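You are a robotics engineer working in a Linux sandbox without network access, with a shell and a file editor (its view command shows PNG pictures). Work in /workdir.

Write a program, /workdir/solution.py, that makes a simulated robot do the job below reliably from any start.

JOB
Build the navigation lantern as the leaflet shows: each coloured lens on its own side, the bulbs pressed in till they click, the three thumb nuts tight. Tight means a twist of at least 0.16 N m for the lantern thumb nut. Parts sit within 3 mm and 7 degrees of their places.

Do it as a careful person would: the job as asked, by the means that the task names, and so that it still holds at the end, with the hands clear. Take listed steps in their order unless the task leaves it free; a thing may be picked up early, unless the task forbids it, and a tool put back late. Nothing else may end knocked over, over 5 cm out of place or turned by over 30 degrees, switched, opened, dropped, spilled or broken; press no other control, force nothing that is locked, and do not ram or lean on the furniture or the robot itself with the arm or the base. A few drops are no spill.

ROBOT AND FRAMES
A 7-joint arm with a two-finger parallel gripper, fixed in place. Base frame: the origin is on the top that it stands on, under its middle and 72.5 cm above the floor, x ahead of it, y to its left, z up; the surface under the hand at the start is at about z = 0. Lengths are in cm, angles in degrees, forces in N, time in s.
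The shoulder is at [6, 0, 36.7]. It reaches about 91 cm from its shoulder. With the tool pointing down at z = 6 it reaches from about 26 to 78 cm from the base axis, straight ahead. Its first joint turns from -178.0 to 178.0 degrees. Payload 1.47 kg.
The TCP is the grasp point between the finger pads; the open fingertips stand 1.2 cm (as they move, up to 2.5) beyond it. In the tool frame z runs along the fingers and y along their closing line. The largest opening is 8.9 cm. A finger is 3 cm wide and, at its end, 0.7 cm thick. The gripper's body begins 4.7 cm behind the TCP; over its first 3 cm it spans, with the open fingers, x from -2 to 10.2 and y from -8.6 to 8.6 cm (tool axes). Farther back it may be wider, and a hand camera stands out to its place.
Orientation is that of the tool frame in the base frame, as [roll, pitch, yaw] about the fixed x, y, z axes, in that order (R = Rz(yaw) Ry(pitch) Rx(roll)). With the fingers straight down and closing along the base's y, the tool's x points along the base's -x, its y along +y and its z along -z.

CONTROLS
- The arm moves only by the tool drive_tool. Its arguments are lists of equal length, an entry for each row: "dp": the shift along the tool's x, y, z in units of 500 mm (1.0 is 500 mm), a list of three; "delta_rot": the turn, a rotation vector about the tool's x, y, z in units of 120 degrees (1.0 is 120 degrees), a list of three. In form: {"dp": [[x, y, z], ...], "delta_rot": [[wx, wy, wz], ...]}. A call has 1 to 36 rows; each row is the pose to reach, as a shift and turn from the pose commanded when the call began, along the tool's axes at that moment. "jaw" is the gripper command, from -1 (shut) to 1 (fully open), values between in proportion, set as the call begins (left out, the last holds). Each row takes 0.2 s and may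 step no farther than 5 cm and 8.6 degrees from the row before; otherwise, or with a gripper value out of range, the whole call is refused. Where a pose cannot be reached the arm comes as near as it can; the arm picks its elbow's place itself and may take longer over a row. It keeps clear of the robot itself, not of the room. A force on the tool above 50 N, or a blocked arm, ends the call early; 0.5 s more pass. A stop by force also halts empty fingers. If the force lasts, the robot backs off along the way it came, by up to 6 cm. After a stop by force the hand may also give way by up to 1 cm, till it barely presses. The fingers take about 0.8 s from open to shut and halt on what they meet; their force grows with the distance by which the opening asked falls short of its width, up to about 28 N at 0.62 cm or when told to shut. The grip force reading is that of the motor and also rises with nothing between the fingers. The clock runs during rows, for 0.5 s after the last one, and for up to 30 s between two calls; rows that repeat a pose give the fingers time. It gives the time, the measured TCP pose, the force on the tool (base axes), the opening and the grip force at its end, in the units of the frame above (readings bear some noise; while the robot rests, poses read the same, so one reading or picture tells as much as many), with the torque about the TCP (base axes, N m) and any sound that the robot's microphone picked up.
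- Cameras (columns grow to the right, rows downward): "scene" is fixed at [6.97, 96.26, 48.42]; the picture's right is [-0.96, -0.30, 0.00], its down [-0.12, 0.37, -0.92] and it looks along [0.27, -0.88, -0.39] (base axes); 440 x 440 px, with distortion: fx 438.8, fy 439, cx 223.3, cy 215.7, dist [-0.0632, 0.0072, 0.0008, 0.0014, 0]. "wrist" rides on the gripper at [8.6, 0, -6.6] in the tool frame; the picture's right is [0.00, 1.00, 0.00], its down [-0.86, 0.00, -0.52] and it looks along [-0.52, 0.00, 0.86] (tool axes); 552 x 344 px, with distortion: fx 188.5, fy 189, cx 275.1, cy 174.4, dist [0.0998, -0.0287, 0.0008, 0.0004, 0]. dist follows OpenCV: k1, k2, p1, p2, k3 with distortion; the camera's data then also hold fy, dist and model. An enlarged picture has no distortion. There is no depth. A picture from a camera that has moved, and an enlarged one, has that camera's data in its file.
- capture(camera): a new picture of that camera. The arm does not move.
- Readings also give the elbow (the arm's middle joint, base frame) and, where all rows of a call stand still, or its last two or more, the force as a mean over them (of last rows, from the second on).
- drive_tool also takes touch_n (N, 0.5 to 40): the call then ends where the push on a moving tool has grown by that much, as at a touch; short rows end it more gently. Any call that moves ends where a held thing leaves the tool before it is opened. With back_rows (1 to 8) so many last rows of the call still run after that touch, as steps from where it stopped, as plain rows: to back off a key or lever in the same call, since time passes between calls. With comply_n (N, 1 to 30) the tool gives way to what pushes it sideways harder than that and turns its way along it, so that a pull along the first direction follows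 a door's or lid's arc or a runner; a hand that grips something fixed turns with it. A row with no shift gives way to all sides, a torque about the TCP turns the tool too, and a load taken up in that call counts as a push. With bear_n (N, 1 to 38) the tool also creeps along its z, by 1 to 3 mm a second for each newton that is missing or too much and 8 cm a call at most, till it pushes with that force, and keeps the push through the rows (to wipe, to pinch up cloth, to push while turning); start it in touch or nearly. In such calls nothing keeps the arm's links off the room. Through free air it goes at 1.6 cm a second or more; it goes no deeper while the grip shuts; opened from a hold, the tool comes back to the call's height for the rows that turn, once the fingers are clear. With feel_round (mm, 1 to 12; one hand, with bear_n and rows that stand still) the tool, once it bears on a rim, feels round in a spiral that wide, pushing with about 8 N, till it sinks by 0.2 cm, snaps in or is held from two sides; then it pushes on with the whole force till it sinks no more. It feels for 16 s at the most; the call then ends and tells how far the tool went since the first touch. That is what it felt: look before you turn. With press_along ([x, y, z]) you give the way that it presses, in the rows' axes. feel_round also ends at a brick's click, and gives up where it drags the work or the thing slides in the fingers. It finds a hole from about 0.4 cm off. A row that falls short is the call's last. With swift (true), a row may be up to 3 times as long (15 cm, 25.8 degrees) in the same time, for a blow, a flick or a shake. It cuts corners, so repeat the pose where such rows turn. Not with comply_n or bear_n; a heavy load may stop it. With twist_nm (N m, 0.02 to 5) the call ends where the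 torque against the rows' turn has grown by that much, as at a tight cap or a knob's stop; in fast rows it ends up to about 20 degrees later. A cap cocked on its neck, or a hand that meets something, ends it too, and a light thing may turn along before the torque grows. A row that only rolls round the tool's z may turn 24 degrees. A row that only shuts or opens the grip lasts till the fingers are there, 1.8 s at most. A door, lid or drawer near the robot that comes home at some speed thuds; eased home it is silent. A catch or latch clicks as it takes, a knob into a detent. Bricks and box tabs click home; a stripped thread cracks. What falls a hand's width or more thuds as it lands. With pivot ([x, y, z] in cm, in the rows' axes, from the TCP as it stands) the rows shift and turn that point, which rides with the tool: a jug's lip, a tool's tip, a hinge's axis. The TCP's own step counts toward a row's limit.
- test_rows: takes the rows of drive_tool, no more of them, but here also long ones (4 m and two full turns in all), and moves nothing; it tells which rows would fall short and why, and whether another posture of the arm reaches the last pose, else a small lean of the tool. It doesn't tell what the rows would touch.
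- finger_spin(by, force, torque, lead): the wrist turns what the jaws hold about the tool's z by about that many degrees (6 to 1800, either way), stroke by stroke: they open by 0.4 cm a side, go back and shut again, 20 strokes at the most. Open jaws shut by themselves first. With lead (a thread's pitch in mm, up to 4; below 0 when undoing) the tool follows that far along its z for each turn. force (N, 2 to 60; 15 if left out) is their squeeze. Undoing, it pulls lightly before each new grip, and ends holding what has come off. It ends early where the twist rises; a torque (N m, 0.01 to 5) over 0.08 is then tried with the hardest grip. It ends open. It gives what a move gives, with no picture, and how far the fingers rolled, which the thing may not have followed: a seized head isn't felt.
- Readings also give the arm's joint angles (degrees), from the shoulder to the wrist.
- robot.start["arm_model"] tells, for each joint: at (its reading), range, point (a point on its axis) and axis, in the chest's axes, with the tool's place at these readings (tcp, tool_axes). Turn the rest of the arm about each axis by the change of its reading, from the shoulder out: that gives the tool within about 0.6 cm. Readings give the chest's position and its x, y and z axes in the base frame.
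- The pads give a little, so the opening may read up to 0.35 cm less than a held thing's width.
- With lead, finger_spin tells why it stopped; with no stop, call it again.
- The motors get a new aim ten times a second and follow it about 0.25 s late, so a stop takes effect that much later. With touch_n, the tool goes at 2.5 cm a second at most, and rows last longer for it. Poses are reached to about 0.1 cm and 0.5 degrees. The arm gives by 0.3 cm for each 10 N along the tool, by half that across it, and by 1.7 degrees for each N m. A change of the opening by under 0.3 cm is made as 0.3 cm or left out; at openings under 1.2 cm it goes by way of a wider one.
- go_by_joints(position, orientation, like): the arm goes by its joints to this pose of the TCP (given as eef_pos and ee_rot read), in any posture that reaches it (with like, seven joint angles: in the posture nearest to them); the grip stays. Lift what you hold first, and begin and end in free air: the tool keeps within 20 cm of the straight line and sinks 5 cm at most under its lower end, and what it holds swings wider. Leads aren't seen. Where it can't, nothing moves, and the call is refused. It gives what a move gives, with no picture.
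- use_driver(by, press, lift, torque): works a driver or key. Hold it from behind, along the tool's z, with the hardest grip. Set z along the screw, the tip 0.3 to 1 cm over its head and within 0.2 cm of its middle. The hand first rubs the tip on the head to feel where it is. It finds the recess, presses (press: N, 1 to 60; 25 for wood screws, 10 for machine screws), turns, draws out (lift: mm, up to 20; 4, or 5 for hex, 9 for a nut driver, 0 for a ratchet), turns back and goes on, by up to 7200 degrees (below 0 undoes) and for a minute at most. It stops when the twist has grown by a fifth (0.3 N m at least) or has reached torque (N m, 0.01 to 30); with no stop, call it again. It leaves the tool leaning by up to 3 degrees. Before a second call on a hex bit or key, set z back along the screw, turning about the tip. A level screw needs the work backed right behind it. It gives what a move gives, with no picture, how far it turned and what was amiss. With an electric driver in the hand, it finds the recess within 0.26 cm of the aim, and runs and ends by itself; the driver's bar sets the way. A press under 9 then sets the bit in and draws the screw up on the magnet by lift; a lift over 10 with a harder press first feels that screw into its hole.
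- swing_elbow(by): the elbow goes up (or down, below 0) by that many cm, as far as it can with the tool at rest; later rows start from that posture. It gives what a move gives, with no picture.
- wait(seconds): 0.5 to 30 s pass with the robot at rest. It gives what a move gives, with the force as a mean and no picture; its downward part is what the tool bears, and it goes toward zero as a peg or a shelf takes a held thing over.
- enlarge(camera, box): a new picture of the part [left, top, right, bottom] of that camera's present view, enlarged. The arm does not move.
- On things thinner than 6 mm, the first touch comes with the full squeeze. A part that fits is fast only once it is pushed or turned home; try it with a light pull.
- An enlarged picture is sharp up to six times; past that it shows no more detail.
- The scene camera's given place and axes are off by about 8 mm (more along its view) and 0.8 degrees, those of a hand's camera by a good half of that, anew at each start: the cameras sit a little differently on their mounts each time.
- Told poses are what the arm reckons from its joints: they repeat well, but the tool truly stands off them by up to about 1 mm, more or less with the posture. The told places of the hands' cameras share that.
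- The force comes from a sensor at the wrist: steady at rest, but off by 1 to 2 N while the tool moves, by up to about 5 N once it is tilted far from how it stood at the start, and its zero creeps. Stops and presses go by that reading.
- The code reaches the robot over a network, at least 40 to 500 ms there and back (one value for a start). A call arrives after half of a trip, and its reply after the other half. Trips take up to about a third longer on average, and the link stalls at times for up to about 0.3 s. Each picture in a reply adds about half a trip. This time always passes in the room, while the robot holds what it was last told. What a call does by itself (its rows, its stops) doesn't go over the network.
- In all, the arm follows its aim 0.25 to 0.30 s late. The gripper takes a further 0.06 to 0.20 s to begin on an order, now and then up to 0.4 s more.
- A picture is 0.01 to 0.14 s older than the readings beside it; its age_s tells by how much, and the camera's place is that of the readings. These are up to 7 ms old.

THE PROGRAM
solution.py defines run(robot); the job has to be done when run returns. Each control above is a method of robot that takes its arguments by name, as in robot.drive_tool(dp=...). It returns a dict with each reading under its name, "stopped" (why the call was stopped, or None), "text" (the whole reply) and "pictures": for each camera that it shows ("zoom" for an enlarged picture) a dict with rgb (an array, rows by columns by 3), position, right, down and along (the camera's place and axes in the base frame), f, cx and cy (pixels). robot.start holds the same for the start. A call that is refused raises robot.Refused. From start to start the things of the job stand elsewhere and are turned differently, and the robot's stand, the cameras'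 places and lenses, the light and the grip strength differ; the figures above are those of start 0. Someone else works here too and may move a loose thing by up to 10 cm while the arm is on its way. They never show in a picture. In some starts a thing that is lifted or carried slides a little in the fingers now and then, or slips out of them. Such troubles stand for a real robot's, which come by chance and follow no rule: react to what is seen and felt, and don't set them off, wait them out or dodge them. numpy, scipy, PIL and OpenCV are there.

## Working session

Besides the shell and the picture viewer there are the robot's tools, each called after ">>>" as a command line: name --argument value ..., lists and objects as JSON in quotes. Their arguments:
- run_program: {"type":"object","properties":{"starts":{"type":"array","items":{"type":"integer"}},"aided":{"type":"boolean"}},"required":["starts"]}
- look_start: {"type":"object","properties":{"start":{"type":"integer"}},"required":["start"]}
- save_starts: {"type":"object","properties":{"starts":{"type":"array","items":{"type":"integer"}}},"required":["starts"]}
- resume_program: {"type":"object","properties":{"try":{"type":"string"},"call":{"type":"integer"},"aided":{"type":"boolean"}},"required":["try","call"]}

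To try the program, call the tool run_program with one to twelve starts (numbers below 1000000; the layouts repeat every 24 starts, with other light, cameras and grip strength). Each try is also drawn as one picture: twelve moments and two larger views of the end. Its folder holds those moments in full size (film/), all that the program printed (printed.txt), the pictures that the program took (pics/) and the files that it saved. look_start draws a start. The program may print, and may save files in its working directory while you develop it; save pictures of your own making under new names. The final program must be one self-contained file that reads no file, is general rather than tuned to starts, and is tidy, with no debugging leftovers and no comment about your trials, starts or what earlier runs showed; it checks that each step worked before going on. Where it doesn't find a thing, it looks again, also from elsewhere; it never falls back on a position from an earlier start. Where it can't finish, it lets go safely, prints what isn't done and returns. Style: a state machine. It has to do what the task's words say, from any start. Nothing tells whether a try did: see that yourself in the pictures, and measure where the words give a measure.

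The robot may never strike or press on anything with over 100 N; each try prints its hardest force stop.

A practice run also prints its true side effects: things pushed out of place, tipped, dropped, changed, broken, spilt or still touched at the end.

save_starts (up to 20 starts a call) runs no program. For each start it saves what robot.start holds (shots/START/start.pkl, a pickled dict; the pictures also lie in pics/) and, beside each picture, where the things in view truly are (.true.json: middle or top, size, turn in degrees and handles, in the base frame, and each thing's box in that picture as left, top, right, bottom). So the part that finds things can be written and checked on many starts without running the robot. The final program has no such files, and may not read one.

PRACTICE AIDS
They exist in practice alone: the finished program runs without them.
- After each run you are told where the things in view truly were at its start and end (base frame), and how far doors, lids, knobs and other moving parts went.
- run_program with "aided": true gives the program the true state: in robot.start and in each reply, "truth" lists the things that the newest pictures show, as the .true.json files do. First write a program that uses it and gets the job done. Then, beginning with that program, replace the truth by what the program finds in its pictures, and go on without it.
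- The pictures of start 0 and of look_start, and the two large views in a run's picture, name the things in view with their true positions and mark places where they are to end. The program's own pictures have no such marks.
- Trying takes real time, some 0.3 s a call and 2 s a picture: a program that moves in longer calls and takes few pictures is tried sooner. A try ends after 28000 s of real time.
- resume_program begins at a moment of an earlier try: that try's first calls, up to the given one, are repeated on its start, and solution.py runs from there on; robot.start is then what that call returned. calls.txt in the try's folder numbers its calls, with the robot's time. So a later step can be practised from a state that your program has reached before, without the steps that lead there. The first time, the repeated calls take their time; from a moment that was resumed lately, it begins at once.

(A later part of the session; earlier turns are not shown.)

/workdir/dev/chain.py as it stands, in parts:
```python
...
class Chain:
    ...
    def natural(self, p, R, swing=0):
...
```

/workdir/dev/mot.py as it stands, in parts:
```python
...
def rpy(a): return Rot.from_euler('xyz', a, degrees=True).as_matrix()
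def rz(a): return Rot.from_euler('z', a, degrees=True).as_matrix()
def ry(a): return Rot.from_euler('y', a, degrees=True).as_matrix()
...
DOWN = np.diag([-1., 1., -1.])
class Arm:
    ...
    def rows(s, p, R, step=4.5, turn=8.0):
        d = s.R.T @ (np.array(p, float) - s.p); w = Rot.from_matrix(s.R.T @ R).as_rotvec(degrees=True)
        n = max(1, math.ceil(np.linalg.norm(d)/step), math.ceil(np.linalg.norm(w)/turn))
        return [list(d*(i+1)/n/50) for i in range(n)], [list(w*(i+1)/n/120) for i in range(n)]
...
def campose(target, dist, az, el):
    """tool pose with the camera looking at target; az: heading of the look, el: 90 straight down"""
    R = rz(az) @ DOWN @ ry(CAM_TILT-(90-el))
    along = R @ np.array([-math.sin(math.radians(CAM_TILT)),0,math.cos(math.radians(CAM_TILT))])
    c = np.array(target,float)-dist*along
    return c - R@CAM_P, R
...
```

>>> run_program --starts '[20]' --aided true

```text
start 20: the program ran to its end; ended at 51 s after 27 calls; force stops 0; side effects: none; picture: runs/011_start20/film.png
truly, at the start (base frame, cm): lantern base middle [25.4, -28.3, 7.5], turned -94.0 degrees; red port lens middle [15.5, -12.0, 3.2], turned -90.0 degrees; light screen middle [15.5, -45.5, 3.1], turned -90.0 degrees; white stern lens middle [32.8, -6.6, 3.2], turned -164.0 degrees; light screen middle [15.5, -53.5, 3.1], turned -90.0 degrees; green starboard lens middle [15.5, 1.5, 3.2], turned -90.0 degrees; light screen middle [15.5, -61.5, 3.1], turned -90.0 degrees; middle deck middle [31.0, -46.6, 2.6], turned 83.0 degrees; round anchor lens middle [21.6, -11.5, 3.2], turned -31.0 degrees; lantern top middle [31.6, 6.3, 2.9], turned 178.0 degrees; lantern bulb middle [21.5, -44.5, 2.7], turned -90.0 degrees; lantern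 bulb middle [45.7, -56.7, 0.8], turned 50.0 degrees; lantern bulb middle [33.0, -57.2, 1.7], turned -2.0 degrees; lantern bulb middle [23.9, -71.5, 0.8], turned 3.0 degrees; lantern thumb nut middle [35.8, -63.8, 1.7], turned -175.0 degrees; lantern thumb nut middle [31.2, -61.8, 1.7], turned -3.0 degrees
truly, at the end (base frame, cm): lantern base middle [25.4, -28.3, 7.5], turned -94.0 degrees; red port lens middle [15.5, -12.0, 3.2], turned -90.0 degrees; light screen middle [15.5, -45.5, 3.1], turned -90.0 degrees; white stern lens middle [32.8, -6.6, 3.2], turned -164.0 degrees; light screen middle [15.5, -53.5, 3.1], turned -90.0 degrees; green starboard lens middle [15.5, 1.5, 3.2], turned -90.0 degrees; light screen middle [15.5, -61.5, 3.1], turned -90.0 degrees; middle deck middle [31.0, -46.6, 2.6], turned 83.0 degrees; round anchor lens middle [21.6, -11.5, 3.2], turned -31.0 degrees; lantern top middle [31.6, 6.3, 2.9], turned 178.0 degrees; lantern bulb middle [21.5, -44.5, 2.7], turned -90.0 degrees; lantern bulb middle [45.7, -56.7, 0.8], turned 50.0 degrees; lantern bulb middle [33.0, -57.2, 1.7], turned -2.0 degrees; lantern bulb middle [23.9, -71.5, 0.8], turned 3.0 degrees; lantern thumb nut middle [35.8, -63.8, 1.7], turned -175.0 degrees; lantern thumb nut middle [31.2, -61.8, 1.7], turned -3.0 degrees
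one
JGO [32, 0, 30] [  0.  -53.7   0.  165.1   0.   58.6   0. ] [0.] dev 3.9 sink 0.0 dq 51.0
    [31.99, 0.01, 30.03] [-180.0, -10.0, -0.1] [0.0, -53.6, 0.1, 165.0, 0.0, 58.6, 0.2] 3.4 None
JGO [32, 0, 30] [  0.  -42.6   0.  157.1   0.   65.6  90. ] [0.] dev 0.0 sink 0.0 dq 90.0
    [32.0, -0.01, 30.03] [179.9, 0.1, -90.2] [-1.4, -42.5, 1.2, 156.9, 1.0, 65.7, 89.3] 4.1 None
LIN [28, 0, 12] [28.08, -0.04, 11.96] [-2.0, -19.0, 3.0, 178.6, 2.3, 20.6, 88.4] pred [ -1.  -19.5   1.7 179.    1.6  20.5  89. ] []
LIN [25, 0, 12] [24.91, 0.05, 11.97] [39.0, -45.3, -68.2, 180.2, -68.3, 44.7, 129.4] pred [ -1.1 -28.8   2.6 185.    3.1  23.8  88.3] []
LIN [22, 0, 12] [24.92, 0.04, 11.99] [39.2, -45.2, -68.1, 180.1, -68.0, 44.8, 129.4] pred [ 25.9 -55.  -63.8 186.8 -68.4  52.2 123.6] ["out of reach, approached as far as the arm can: row 1 (row 1: the arm would meet the robot's body; short by 2.9 cm and 1.0 degrees)"]
LIN [32, 0, 30] [31.97, 0.08, 30.08] [50.9, -58.4, -41.5, 154.7, -35.4, 78.4, 124.2] pred [ 50.8 -58.2 -41.7 154.6 -35.3  78.3 123.8] []
JGO [32, 0, 30] [  0.  -42.6   0.  157.1   0.   65.6 160. ] [0.] dev 2.1 sink 0.0 dq 51.0
    [32.03, 0.03, 29.99] [180.0, -0.3, -160.1] [0.0, -42.2, 0.2, 156.8, 0.0, 65.7, 160.2] 1.9 None
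JGO [32, 0, 30] [  -0.   -42.6    0.   157.1    0.    65.6 -160. ] [0.] dev 0.0 sink 0.0 dq 320.0
    [32.0, -0.02, 29.95] [179.9, 0.1, 160.0] [2.4, -42.8, -2.3, 157.2, -1.6, 65.4, -158.6] 7.1 None
LIN [32, 0, 15] [31.98, -0.07, 14.98] [5.8, -4.6, -9.8, 154.1, 5.9, 49.9, -168.4] pred [   4.8   -4.7   -8.8  154.2    6.2   49.9 -168.6] []
LIN [32, 0, 30] [31.83, 0.02, 30.11] [2.6, -43.4, -2.4, 157.4, -1.6, 65.8, -158.4] pred [   4.2  -42.7   -3.7  157.1   -2.8   65.6 -157.4] []
JGO [10, 60, 30] [ 86.2  26.8   0.   85.4  -0.   67.8 -73.8] [0.] dev 16.6 sink 0.0 dq 85.0
    [10.05, 59.97, 30.01] [179.9, 0.1, 159.8] [83.9, 26.7, 2.9, 85.6, -1.6, 67.7, -72.7] 3.4 None
JGO [10, -60, 30] [-86.2  26.8   0.   85.4  -0.   67.8  93.8] [0.] dev 56.0 sink 0.0 dq 170.0
    [10.06, -59.98, 30.03] [179.8, 0.0, -180.0] [-84.7, 27.0, -1.8, 85.1, 0.9, 68.2, 93.4] 6.0 None
JGO [40, -28, 45] [-26.8 -20.2   0.  124.5 -30.7  64.1  74. ] [0.] dev 5.7 sink 0.0 dq 58.0
    [40.09, -27.94, 45.03] [-180.0, -31.1, -89.8] [-26.8, -20.2, 0.1, 124.5, -30.8, 64.0, 74.0] 2.2 None
JGO [45, -60, 35] [-52.6  31.3   0.   80.1 -25.7  46.1  51.7] [0.] dev 4.3 sink 0.0 dq 51.0
    [45.06, -59.99, 34.93] [179.9, -30.8, -89.9] [-53.6, 31.5, 1.4, 79.7, -26.4, 46.6, 51.9] 3.3 None
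```

```bash
cd /workdir; R=$(ls -d runs/*_start20 | tail -1); cut -c1-260 $R/printed.txt | head -22; python3 - <<E
import cv2,numpy as np,pickle
D=pickle.load(open('$R/views.pkl','rb'))
ims=[d['rgb'][:,:,::-1] for d in D]
cv2.imwrite('/workdir/pics/v.png',cv2.resize(np.vstack([np.hstack(ims[:2]),np.hstack(ims[2:])]),None,fx=1.5,fy=1.5,interpolation=cv2.INTER_CUBIC))
E
```

```text
JGO [8, -45, 32] [-87.5  -3.1   0.  121.6   0.   61.5   2.5] [0.] dev 0.1 sink 0.0 dq 90.0
    [7.95, -45.03, 32.0] [-179.8, 0.1, -90.1] [-82.7, -3.0, -4.8, 121.5, -0.1, 61.6, 2.6] 2.6 None
LIN [8, -45, 32] [8.1, -44.97, 32.01] [-82.6, -3.4, -4.6, 122.1, -0.4, 61.0, 3.0] pred [-82.6  -3.1  -4.7 121.6  -0.3  61.5   2.8] []
LIN [8, -45, 12] [7.88, -44.96, 12.05] [-86.0, 18.0, -1.5, 133.0, 0.4, 29.1, 2.3] pred [-83.2  18.1  -4.1 133.    2.6  29.    0.6] []
LIN [8, -45, 32] [7.94, -44.95, 31.9] [-83.4, -3.1, -4.0, 121.8, -0.2, 61.4, 2.6] pred [-8.580e+01 -3.100e+00 -1.600e+00  1.216e+02 -1.000e-01  6.150e+01
  2.600e+00] []
JGO [30, -30, 40] [-52.6 -34.1   0.  142.2   3.3  52.1  -9.2] [0.] dev 2.5 sink 0.0 dq 31.0
    [30.06, -29.93, 40.05] [179.7, -20.2, -45.0] [-51.2, -34.3, -0.9, 142.4, 2.0, 51.8, -7.9] 1.6 None
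JGO [32, 0, 30] [  0.  -53.7   0.  165.1   0.   58.6   0. ] [0.] dev 3.9 sink 0.0 dq 51.0
    [31.99, 0.01, 30.03] [-180.0, -10.0, -0.1] [0.0, -53.6, 0.1, 165.0, 0.0, 58.6, 0.2] 3.4 None
JGO [32, 0, 30] [  0.  -42.6   0.  157.1   0.   65.6  90. ] [0.] dev 0.0 sink 0.0 dq 90.0
    [32.0, -0.01, 30.03] [179.9, 0.1, -90.2] [-1.4, -42.5, 1.2, 156.9, 1.0, 65.7, 89.3] 4.1 None
LIN [28, 0, 12] [28.08, -0.04, 11.96] [-2.0, -19.0, 3.0, 178.6, 2.3, 20.6, 88.4] pred [ -1.  -19.5   1.7 179.    1.6  20.5  89. ] []
LIN [25, 0, 12] [24.91, 0.05, 11.97] [39.0, -45.3, -68.2, 180.2, -68.3, 44.7, 129.4] pred [ -1.1 -28.8   2.6 185.    3.1  23.8  88.3] []
LIN [22, 0, 12] [24.92, 0.04, 11.99] [39.2, -45.2, -68.1, 180.1, -68.0, 44.8, 129.4] pred [ 25.9 -55.  -63.8 186.8 -68.4  52.2 123.6] ["out of reach, approached as far as the arm can: row 1 (row 1: the arm would meet the robot's body; short by 2.9 cm and 1.0 d
LIN [32, 0, 30] [31.97, 0.08, 30.08] [50.9, -58.4, -41.5, 154.7, -35.4, 78.4, 124.2] pred [ 50.8 -58.2 -41.7 154.6 -35.3  78.3 123.8] []
JGO [32, 0, 30] [  0.  -42.6   0.  157.1   0.   65.6 160. ] [0.] dev 2.1 sink 0.0 dq 51.0
    [32.03, 0.03, 29.99] [180.0, -0.3, -160.1] [0.0, -42.2, 0.2, 156.8, 0.0, 65.7, 160.2] 1.9 None
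JGO [32, 0, 30] [  -0.   -42.6    0.   157.1    0.    65.6 -160. ] [0.] dev 0.0 sink 0.0 dq 320.0
    [32.0, -0.02, 29.95] [179.9, 0.1, 160.0] [2.4, -42.8, -2.3, 157.2, -1.6, 65.4, -158.6] 7.1 None
LIN [32, 0, 15] [31.98, -0.07, 14.98] [5.8, -4.6, -9.8, 154.1, 5.9, 49.9, -168.4] pred [   4.8   -4.7   -8.8  154.2    6.2   49.9 -168.6] []
LIN [32, 0, 30] [31.83, 0.02, 30.11] [2.6, -43.4, -2.4, 157.4, -1.6, 65.8, -158.4] pred [   4.2  -42.7   -3.7  157.1   -2.8   65.6 -157.4] []
```

View /workdir/pics/v.png

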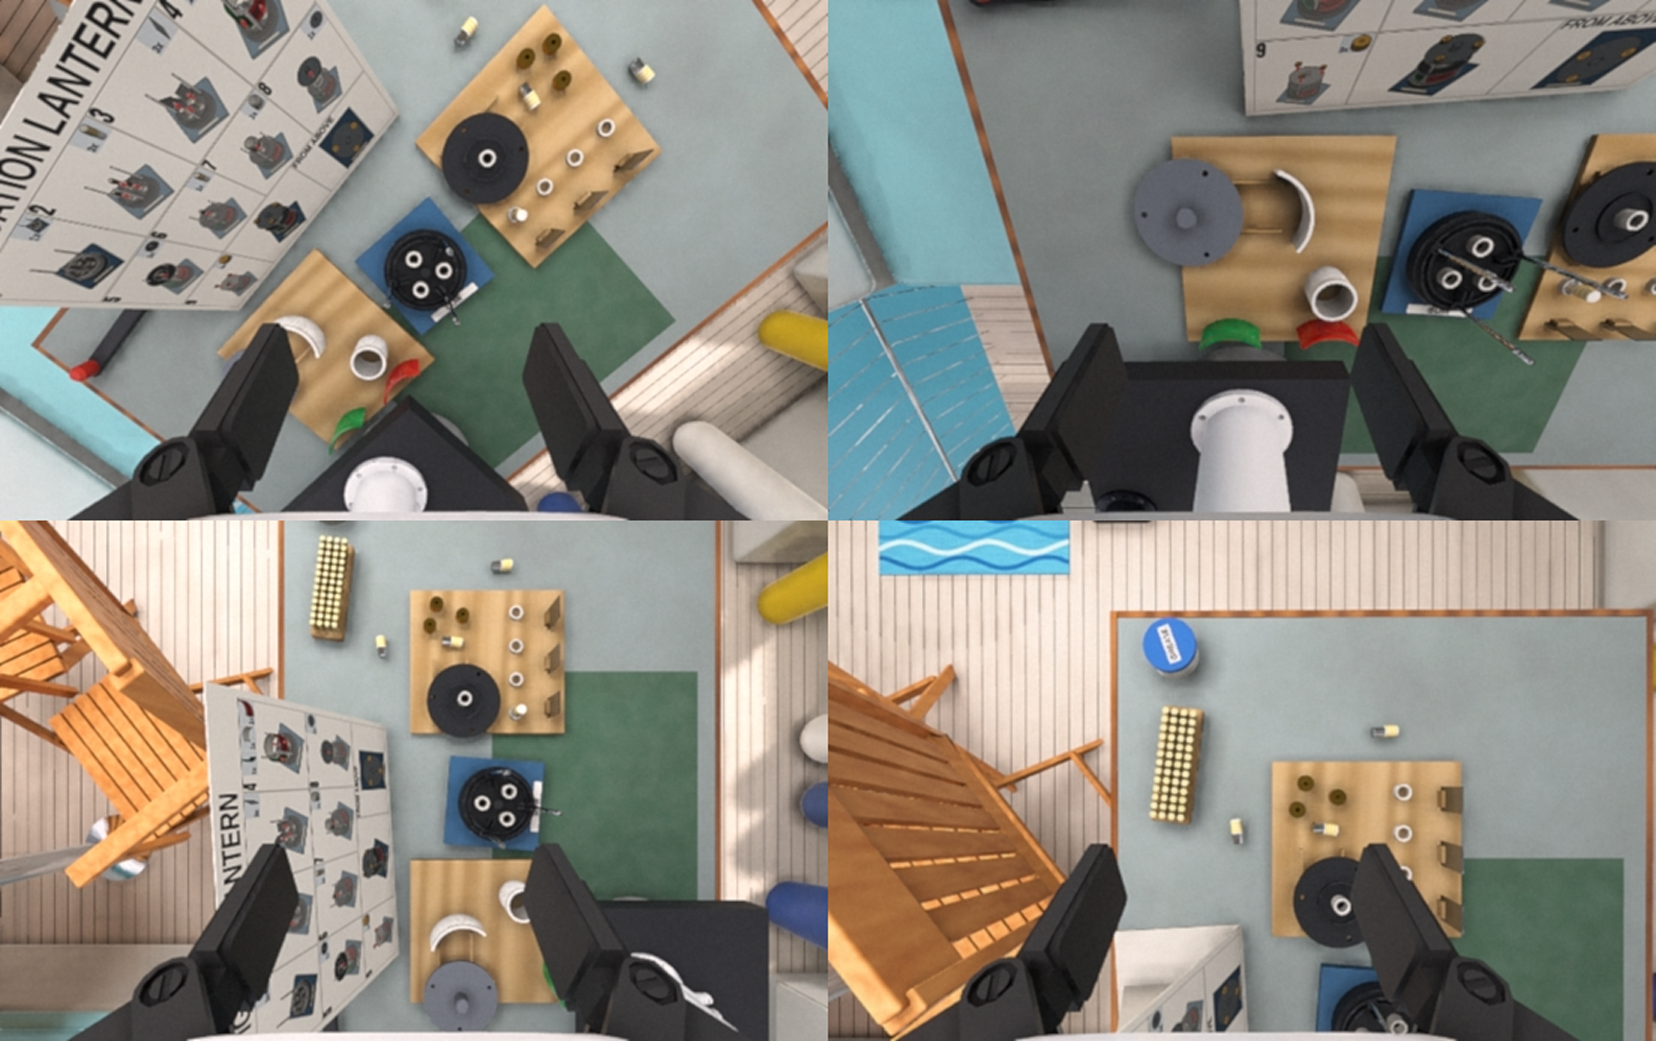

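```bash
cd /workdir; cat > dev/exp.py <<'E'

import time
class X:
    def __init__(s,robot):
        s.r=robot; s.ch=Chain(robot.start); s.take(robot.start); s.n=0
    def take(s,r):
        s.last=r; s.p=np.array(r['eef_pos']); s.R=rpy(r['ee_rot']); s.q=np.array(r['joint angles']); return r
    def call(s,name,tag='',**k):
        t=time.time(); c=s.last['clock']; r=s.take(getattr(s.r,name)(**k))
        ex=[l for l in r['text'].split('\n') if l.split(':')[0] not in ('clock','eef_pos','ee_rot','ft_force','wrist_torque','opening','gripper_force','joint angles','elbow','chest position','chest axes',"joints allow a turn about the tool's z of")]
        if tag or ex: print(tag,r['eef_pos'],r['ee_rot'],'F',r['ft_force'],'T',r['wrist_torque'],'op',r['opening'],r['gripper_force'],'%.1fs/%.1fr'%(r['clock']-c,time.time()-t),ex)
        return r
    def go(s,p,R=None,step=4.5,hold=0,tag='',**k):
        R=s.R if R is None else R
        dp,dr=Arm.rows(s,p,R,step)
        return s.call('drive_tool',tag,dp=dp+dp[-1:]*hold,delta_rot=dr+dr[-1:]*hold,**k)
    def jaw(s,w,tag='jaw',rows=1):
        return s.call('drive_tool',tag,dp=[[0,0,0]]*rows,delta_rot=[[0,0,0]]*rows,jaw=float(np.clip(w/8.88*2-1,-1,1)))
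    def jgo(s,p,R,tag=''):
        q,e=s.ch.natural(np.array(p,float),R)
        return s.call('go_by_joints',tag,position=list(map(float,p)),orientation=list(Rot.from_matrix(R).as_euler('xyz',degrees=True)),like=list(q[0]))
    def fine(s,p,R,n=3,tag=''):
        for i in range(n):
            s.go(p,R); e=s.p-p; w=Rot.from_matrix(s.R@R.T).as_rotvec(degrees=True)
            if tag: print('   ',tag,(e*10).round(1),w.round(2))
            if np.hypot(*e[:2])<0.02 and abs(w).max()<0.2: break
    def best(s,p,hs):
        Rs=np.array([rz(h)@DOWN for h in hs]); q,e=s.ch.natural(np.tile(p,(len(hs),1)).astype(float),Rs)
        return Rs[np.argmin(abs(q[:,6]))]
    def pic(s,name,box=(175,150,375,275)):
        t=time.time(); z=s.r.enlarge(camera='wrist',box=list(box))['pictures']['zoom']; 
        pickle.dump((z,s.p,s.R),open(name+'.pkl','wb')); return z
    def truth(s,*names):
        r=s.r.wait(seconds=.5)
        for t in r.get('truth',[]):
            if any(n in t['name'] for n in names): print('      TRUTH',t['name'],t['centre'],t['yaw'],t['tilt'],t['foot_top_z'])
E
cat dev/mot.py dev/chain.py dev/exp.py > solution.py; cat >> solution.py <<'E'
C=np.array([32.337,6.837]); YAW=-1.55
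def at(r,a,z): return np.array([C[0]+r*np.cos(np.radians(a+YAW)),C[1]+r*np.sin(np.radians(a+YAW)),z])
def run(robot):
    x=X(robot); x.go([40,11,36]); 
    p=np.array([26.44,-21.6,12]); R=rz(90)@DOWN
    x.jgo([26.44,-21.6,25],R,'j'); x.jaw(3.0); x.fine(p,R,6,'fine')
    x.pic('b0')
    x.go([p[0],p[1],5.7],R,tag='down'); x.jaw(0); x.pic('b1'); x.go([p[0],p[1],23],R,tag='up'); x.pic('b2')
    # bottom of bulb is 4.8 under the TCP
    t=at(2.843,180,9.7); R=x.best(t,[90+YAW,-90+YAW]); x.jgo([t[0],t[1],23],R); x.fine(t,R,6,'fine'); x.pic('b3')
    x.go(t-[0,0,2.5],R,step=0.3,touch_n=3,tag='touch'); x.call('wait','wait',seconds=.5)
    x.go(x.p-[0,0,1.5],R,step=0.15,touch_n=25,tag='press'); x.call('wait','wait',seconds=.5); x.pic('b4')
    x.jaw(2.6); x.truth('bulb','base'); x.go([t[0],t[1],22],R,tag='up')
    # screen
    p=np.array([20.44,-10.6+.7,6.7]); R=rz(-90)@DOWN
    p=np.array([20.44,-18.6+.7,6.7]); R=rz(90)@DOWN
    x.jgo([p[0],p[1],22],R); x.jaw(1.6); x.fine(p+[0,0,3],R); x.pic('s0'); x.go(p,R,tag='down'); x.jaw(0); x.pic('s1'); x.go([p[0],p[1],24],R,tag='up'); x.pic('s2')
    t=at(2.82-.7,112.5,11.0); R=rz(112.5+180+YAW)@DOWN; x.jgo([t[0],t[1],24],R,'j'); x.fine(t,R,4,'fine'); x.pic('s3')
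    x.go(t-[0,0,2.8],R,step=0.3,touch_n=3,tag='touch'); x.jaw(1.0);  x.truth('screen','base'); x.go([t[0],t[1],22],R,tag='up')
    # red lens
    p=np.array([20.5+1.05-.2-.06,22.87,6.8]); R=rz(-90)@DOWN
    x.jgo([p[0],p[1],22],R,'j'); x.jaw(2); x.fine(p+[0,0,3],R); x.pic('l0'); x.go(p,R,tag='down'); x.jaw(0); x.pic('l1',(135,130,415,305)); x.go([p[0],p[1],24],R,tag='up'); x.pic('l2',(135,130,415,305))
    t=at(5.37,56.25,10.4); R=rz(56.25-90+YAW)@DOWN; x.jgo([t[0],t[1],24],R,'j'); x.fine(t,R,4,'fine'); x.pic('l3',(135,130,415,305))
    x.go(t-[0,0,2.0],R,step=0.3,touch_n=3,tag='touch'); x.jaw(1.2);  x.truth('red','base'); x.go([t[0],t[1],25],R,tag='up')
    p,R=campose([32.3,6.8,5],27,120,80); x.jgo(p,R); x.pic('end',(185,118,365,230))
E
```

```text
(no output)
```

>>> run_program --starts '[0]' --aided true

```text
start 0: the program crashed; ended at 35 s after 32 calls; force stops 0; side effects: none; picture: runs/012_start0/film.png
truly, at the start (base frame, cm): lantern base middle [32.4, 7.0, 7.5], turned 88.0 degrees; red port lens middle [20.5, 23.0, 3.2], turned -90.0 degrees; light screen middle [20.5, -10.5, 3.1], turned -90.0 degrees; white stern lens middle [26.6, 25.5, 3.2], turned 85.0 degrees; light screen middle [20.5, -18.5, 3.1], turned -90.0 degrees; green starboard lens middle [20.5, 36.5, 3.2], turned -90.0 degrees; light screen middle [20.5, -26.5, 3.1], turned -90.0 degrees; middle deck middle [39.3, -15.4, 2.6], turned -90.0 degrees; round anchor lens middle [40.0, 21.6, 3.2], turned 105.0 degrees; lantern top middle [37.6, 43.0, 2.6], turned 38.0 degrees; lantern bulb middle [31.8, -4.1, 0.8], turned 63.0 degrees; lantern bulb middle [28.8, -17.2, 1.7], turned -39.0 degrees; lantern bulb middle [26.5, -21.5, 2.7], turned -90.0 degrees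; lantern bulb middle [31.5, -35.5, 0.8], turned 12.0 degrees; lantern thumb nut middle [38.0, -24.9, 1.7], turned 97.0 degrees; lantern thumb nut middle [33.3, -31.0, 1.7], turned -25.0 degrees
truly, at the end (base frame, cm): lantern base middle [32.4, 6.9, 7.5], turned 88.0 degrees; red port lens middle [20.5, 23.0, 3.2], turned -90.0 degrees; light screen middle [20.5, -10.5, 3.1], turned -90.0 degrees; white stern lens middle [26.6, 25.5, 3.2], turned 85.0 degrees; light screen middle [20.5, -18.5, 3.1], turned -90.0 degrees; green starboard lens middle [20.5, 36.5, 3.2], turned -90.0 degrees; light screen middle [20.5, -26.5, 3.1], turned -90.0 degrees; middle deck middle [39.2, -15.4, 2.6], turned -90.0 degrees; round anchor lens middle [40.0, 21.6, 3.2], turned 105.0 degrees; lantern top middle [37.6, 43.0, 2.6], turned 38.0 degrees; lantern bulb middle [31.8, -4.1, 0.8], turned 63.0 degrees; lantern bulb middle [28.9, -17.4, 1.7], turned -67.0 degrees; lantern bulb middle [29.6, 7.0, 5.2], turned 88.0 degrees; lantern bulb middle [31.5, -35.5, 0.8], turned 12.0 degrees; lantern thumb nut middle [38.0, -24.9, 1.7], turned 97.0 degrees; lantern thumb nut middle [33.3, -31.0, 1.7], turned -25.0 degrees
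0.4   0.21  0.35]
touch [29.48, 6.96, 9.29] [-179.8, 0.4, 88.8] F [0.2, 0.0, -0.2] T [0.04, -0.02, 0.0] op 1.61 28.0 1.3s/1.6r ["stopped in row 4: the force on the tool changed by as much as was asked; the commanded pose now lies on the row's line, as far along as the tool got"]
wait [29.49, 6.97, 9.29] [-179.8, 0.4, 88.8] F [0.1, -0.2, -0.3] T [0.04, 0.01, -0.01] op 1.61 27.5 1.1s/1.3r ['mean force: [0.04, -0.19, -0.12]']
press [29.59, 7.02, 8.18] [179.8, -0.3, 88.4] F [-2.3, 1.1, 14.0] T [0.04, 0.09, 0.0] op 1.61 27.7 2.8s/3.9r ['heard: snap']
wait [29.59, 7.02, 8.18] [179.8, -0.3, 88.3] F [-2.5, 0.2, 13.2] T [-0.04, 0.1, 0.0] op 1.61 28.3 1.0s/1.4r ['mean force: [-2.2, -0.08, 13.72]']
jaw [29.57, 7.02, 8.17] [179.8, -0.2, 88.4] F [-0.2, 0.0, -0.1] T [0.01, -0.02, 0.0] op 2.55 0.1 1.5s/1.5r ['mean force: [-0.02, 0.11, 0.07]']
      TRUTH lantern base [32.4, 6.9, 7.5] 88.0 0 [0.0, 15.0]
      TRUTH lantern bulb [31.8, -4.1, 0.8] 63.0 90 [-0.3, 1.9]
      TRUTH lantern bulb [28.9, -17.4, 1.7] -67.0 90 [0.7, 2.7]
      TRUTH lantern bulb [29.6, 7.0, 5.2] 88.0 0 [3.4, 7.0]
      TRUTH lantern bulb [31.5, -35.5, 0.8] 12.0 90 [0.0, 1.6]
up [29.42, 6.88, 21.63] [179.6, -0.3, 88.4] F [-0.1, -0.6, 0.7] T [0.1, -0.03, 0.01] op 2.55 0.0 2.5s/1.0r []
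Traceback (most recent call last):
  File "solution.py", line 150, in run
    x.jgo([p[0],p[1],22],R); x.jaw(1.6); x.fine(p+[0,0,3],R); x.pic('s0'); x.go(p,R,tag='down'); x.jaw(0); x.pic('s1'); x.go([p[0],p[1],24],R,tag='up'); x.pic('s2')
    ~~~~~^^^^^^^^^^^^^^^^^^
  File "solution.py", line 118, in jgo
    return s.call('go_by_joints',tag,position=list(map(float,p)),orientation=list(Rot.from_matrix(R).as_euler('xyz',degrees=True)),like=list(q[0]))
           ~~~~~~^^^^^^^^^^^^^^^^^^^^^^^^^^^^^^^^^^^^^^^^^^^^^^^^^^^^^^^^^^^^^^^^^^^^^^^^^^^^^^^^^^^^^^^^^^^^^^^^^^^^^^^^^^^^^^^^^^^^^^^^^^^^^^^^^^
  File "solution.py", line 106, in call
    t=time.time(); c=s.last['clock']; r=s.take(getattr(s.r,name)(**k))
                                               ~~~~~~~~~~~~~~~~~^^^^^
Refused: it found no way there; nothing moved
```

```bash
cd /workdir; R=$(ls -d runs/*_start0 | tail -1); cut -c1-260 $R/printed.txt | head -42; cat > dev/sheet.py <<'E'
import cv2,numpy as np,sys,glob
# sheet.py cols files...
n=int(sys.argv[1]); fs=sys.argv[2:]
ims=[]
for f in fs:
    i=cv2.imread(f); i=cv2.resize(i,(552,347)) if i.shape[1]!=i.shape[0] else cv2.copyMakeBorder(cv2.resize(i,(347,347)),0,0,0,205,0)
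    cv2.putText(i,'/'.join(f.split('/')[-1:]),(4,14),0,.5,(255,0,255)); ims.append(i)
while len(ims)%n: ims.append(ims[0]*0)
cv2.imwrite('/workdir/pics/v.png',np.vstack([np.hstack(ims[i:i+n]) for i in range(0,len(ims),n)]))
E
python3 dev/sheet.py 3 $(ls $R/pics/*zoom.png | sed -n '1,2p;4,5p;7,9p;11,14p')
```

```text
j [26.43, -21.65, 24.99] [-179.9, -0.1, -90.2] F [-0.1, 0.1, 0.0] T [-0.01, -0.01, 0.0] op 8.89 0.1 4.3s/2.9r []
jaw [26.45, -21.65, 25.0] [-179.9, -0.1, -90.1] F [-0.1, 0.2, 0.0] T [-0.01, -0.02, -0.01] op 2.99 0.1 1.6s/1.4r ['mean force: [-0.14, 0.07, 0.03]']
    fine [-0.7  1.2 -0.2] [ 0.3  0.3 -0.1]
    fine [ 1.  -0.7 -0.1] [-0.3 -0.   0.4]
    fine [-0.7  0.3 -0.1] [-0.1 -0.5 -0.1]
    fine [-0.2 -0.2  0.1] [ 0.2  0.2 -0.1]
    fine [-0.2 -0.2  0.1] [ 0.2  0.2 -0.1]
    fine [1.  0.  0.1] [-0.3  0.  -0.1]
down [26.43, -21.56, 5.69] [-179.8, 0.2, -90.1] F [0.1, -0.1, 0.3] T [0.02, 0.01, 0.01] op 2.99 0.0 1.1s/0.7r []
jaw [26.4, -21.54, 5.69] [-179.8, 0.1, -90.1] F [0.0, -0.1, 0.0] T [0.02, -0.01, 0.0] op 1.61 27.2 1.2s/1.6r ['mean force: [0.02, -0.08, 0.12]']
up [26.49, -21.58, 23.03] [-180.0, 0.0, -89.6] F [0.1, -0.1, -0.2] T [0.01, 0.0, -0.01] op 1.61 28.0 1.5s/1.9r []
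    fine [-1.3 -0.4  0.3] [-0.21 -0.29 -0.05]
    fine [ 1.1 -0.1  0. ] [ 0.11  0.3  -0.15]
    fine [-0.3 -0.  -0.5] [-0.21 -0.3   0.35]
    fine [ 0.2 -0.1  0.4] [ 0.11  0.3  -0.15]
    fine [-0.3 -0.3  0.2] [ 0.3  -0.11 -0.15]
    fine [ 0.2  0.6 -0.8] [-0.4   0.21  0.35]
touch [29.48, 6.96, 9.29] [-179.8, 0.4, 88.8] F [0.2, 0.0, -0.2] T [0.04, -0.02, 0.0] op 1.61 28.0 1.3s/1.6r ["stopped in row 4: the force on the tool changed by as much as was asked; the commanded pose now lies on the row's line, as far along as the tool got"
wait [29.49, 6.97, 9.29] [-179.8, 0.4, 88.8] F [0.1, -0.2, -0.3] T [0.04, 0.01, -0.01] op 1.61 27.5 1.1s/1.3r ['mean force: [0.04, -0.19, -0.12]']
press [29.59, 7.02, 8.18] [179.8, -0.3, 88.4] F [-2.3, 1.1, 14.0] T [0.04, 0.09, 0.0] op 1.61 27.7 2.8s/3.9r ['heard: snap']
wait [29.59, 7.02, 8.18] [179.8, -0.3, 88.3] F [-2.5, 0.2, 13.2] T [-0.04, 0.1, 0.0] op 1.61 28.3 1.0s/1.4r ['mean force: [-2.2, -0.08, 13.72]']
jaw [29.57, 7.02, 8.17] [179.8, -0.2, 88.4] F [-0.2, 0.0, -0.1] T [0.01, -0.02, 0.0] op 2.55 0.1 1.5s/1.5r ['mean force: [-0.02, 0.11, 0.07]']
      TRUTH lantern base [32.4, 6.9, 7.5] 88.0 0 [0.0, 15.0]
      TRUTH lantern bulb [31.8, -4.1, 0.8] 63.0 90 [-0.3, 1.9]
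      TRUTH lantern bulb [28.9, -17.4, 1.7] -67.0 90 [0.7, 2.7]
      TRUTH lantern bulb [29.6, 7.0, 5.2] 88.0 0 [3.4, 7.0]
      TRUTH lantern bulb [31.5, -35.5, 0.8] 12.0 90 [0.0, 1.6]
up [29.42, 6.88, 21.63] [179.6, -0.3, 88.4] F [-0.1, -0.6, 0.7] T [0.1, -0.03, 0.01] op 2.55 0.0 2.5s/1.0r []
Traceback (most recent call last):
  File "solution.py", line 150, in run
    x.jgo([p[0],p[1],22],R); x.jaw(1.6); x.fine(p+[0,0,3],R); x.pic('s0'); x.go(p,R,tag='down'); x.jaw(0); x.pic('s1'); x.go([p[0],p[1],24],R,tag='up'); x.pic('s2')
    ~~~~~^^^^^^^^^^^^^^^^^^
  File "solution.py", line 118, in jgo
    return s.call('go_by_joints',tag,position=list(map(float,p)),orientation=list(Rot.from_matrix(R).as_euler('xyz',degrees=True)),like=list(q[0]))
           ~~~~~~^^^^^^^^^^^^^^^^^^^^^^^^^^^^^^^^^^^^^^^^^^^^^^^^^^^^^^^^^^^^^^^^^^^^^^^^^^^^^^^^^^^^^^^^^^^^^^^^^^^^^^^^^^^^^^^^^^^^^^^^^^^^^^^^^^
  File "solution.py", line 106, in call
    t=time.time(); c=s.last['clock']; r=s.take(getattr(s.r,name)(**k))
                                               ~~~~~~~~~~~~~~~~~^^^^^
```

View /workdir/pics/v.png

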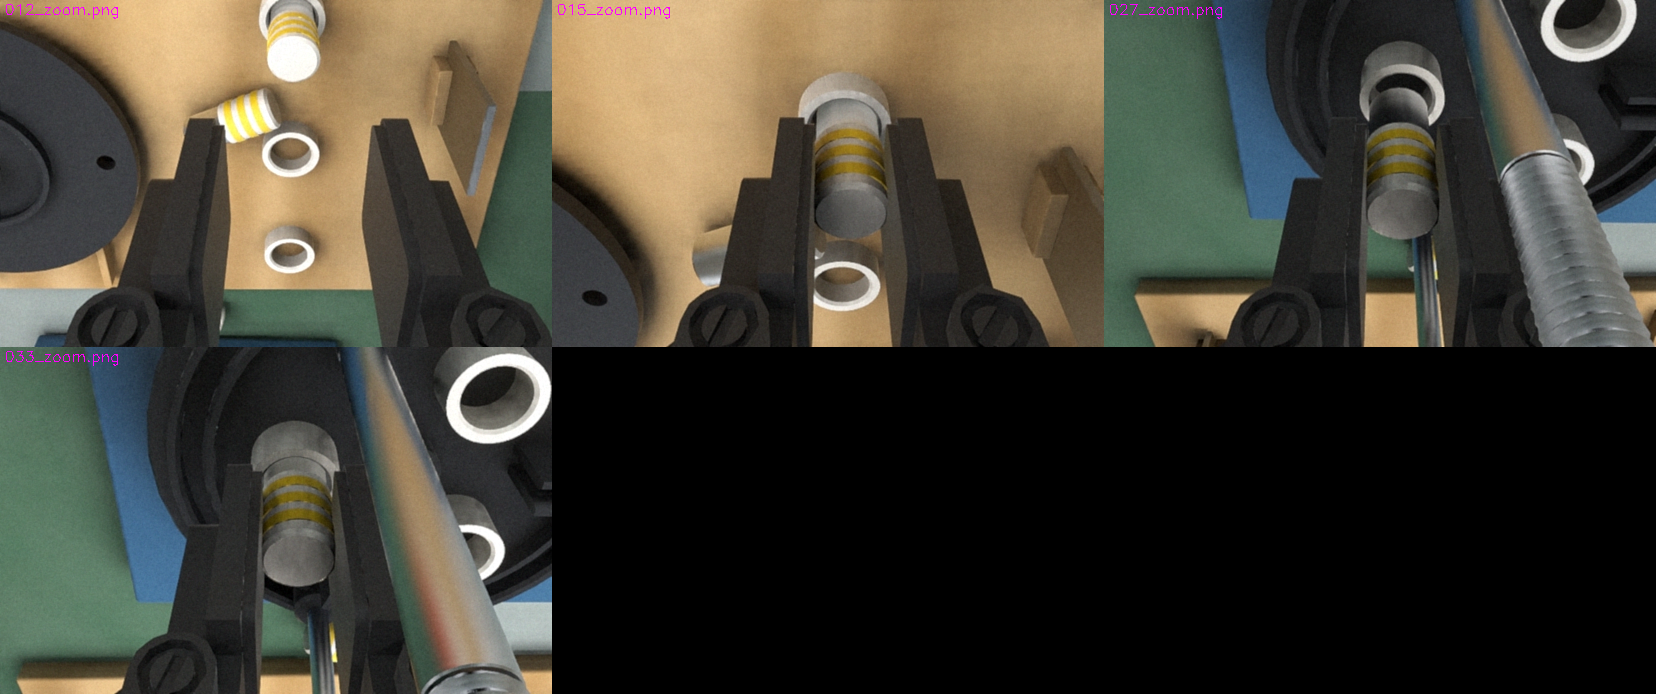

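```bash
cd /workdir; cat dev/mot.py dev/chain.py dev/exp.py > solution.py; cat >> solution.py <<'E'
def run(robot):
    print('t0',time.strftime('%X'))
    x=X(robot); x.go(x.p*[1,1,0]+[0,0,38])
    st=robot.start['eef_pos']
    if st[1]>30:
        R=rz(150)@DOWN; p=np.array([32,-10,26.]); x.jgo(p,R)
        def rel(d,tag,rows=1,hold=0,**k):
            nonlocal p
            dp=[list(R.T@np.array(d)*(i+1)/rows/50) for i in range(rows)]; dp+=dp[-1:]*hold
            x.call('drive_tool',dp=dp,delta_rot=[[0,0,0]]*len(dp),**k); p=p+d
            print(tag,((x.p-p)*10).round(1),Rot.from_matrix(x.R@R.T).as_rotvec(degrees=True).round(2),x.q)
        rel([0,0,0],'hold')
        for i in range(8): rel([0,0,-.4],'down')
        for i in range(3): rel([0,0,-1],'slow',5)
        for i in range(8): rel([.03,0,0],'x')
        for i in range(8): rel([0,.03,0],'y')
        for i in range(6): rel([0,-.03,-.2],'yz')
        rel([0,0,0],'hold',5)
    else:
        for z,h,lean in ((22,0,0),(22,90,0),(14,0,0),(14,90,0),(14,0,-25),(22,0,-25)) if st[1]>20 else ((30,0,0),(14,-90,0),(14,160,25),(14,0,15)):
            for r in (27,25,23.5,22,20.5,19,17,15,13):
                a=-90 
                p=np.array([6,-r,z]); R=rz(a+180+h)@DOWN@ry(lean)
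                q,e=x.ch.natural(p.astype(float),R)
                if q[0,3]>183: print('  q4',r); break
                try:
                    if r==27: x.jgo([6,-35,30],R)
                    x.jgo(p,R); print(z,h,lean,r,q[0].round(),x.q.round())
                    if abs(x.q-q[0]).max()>20: break
                except robot.Refused as e: print(z,h,lean,r,q[0].round(),e); break
    print('t1',time.strftime('%X'))
E
```

```text
(no output)
```

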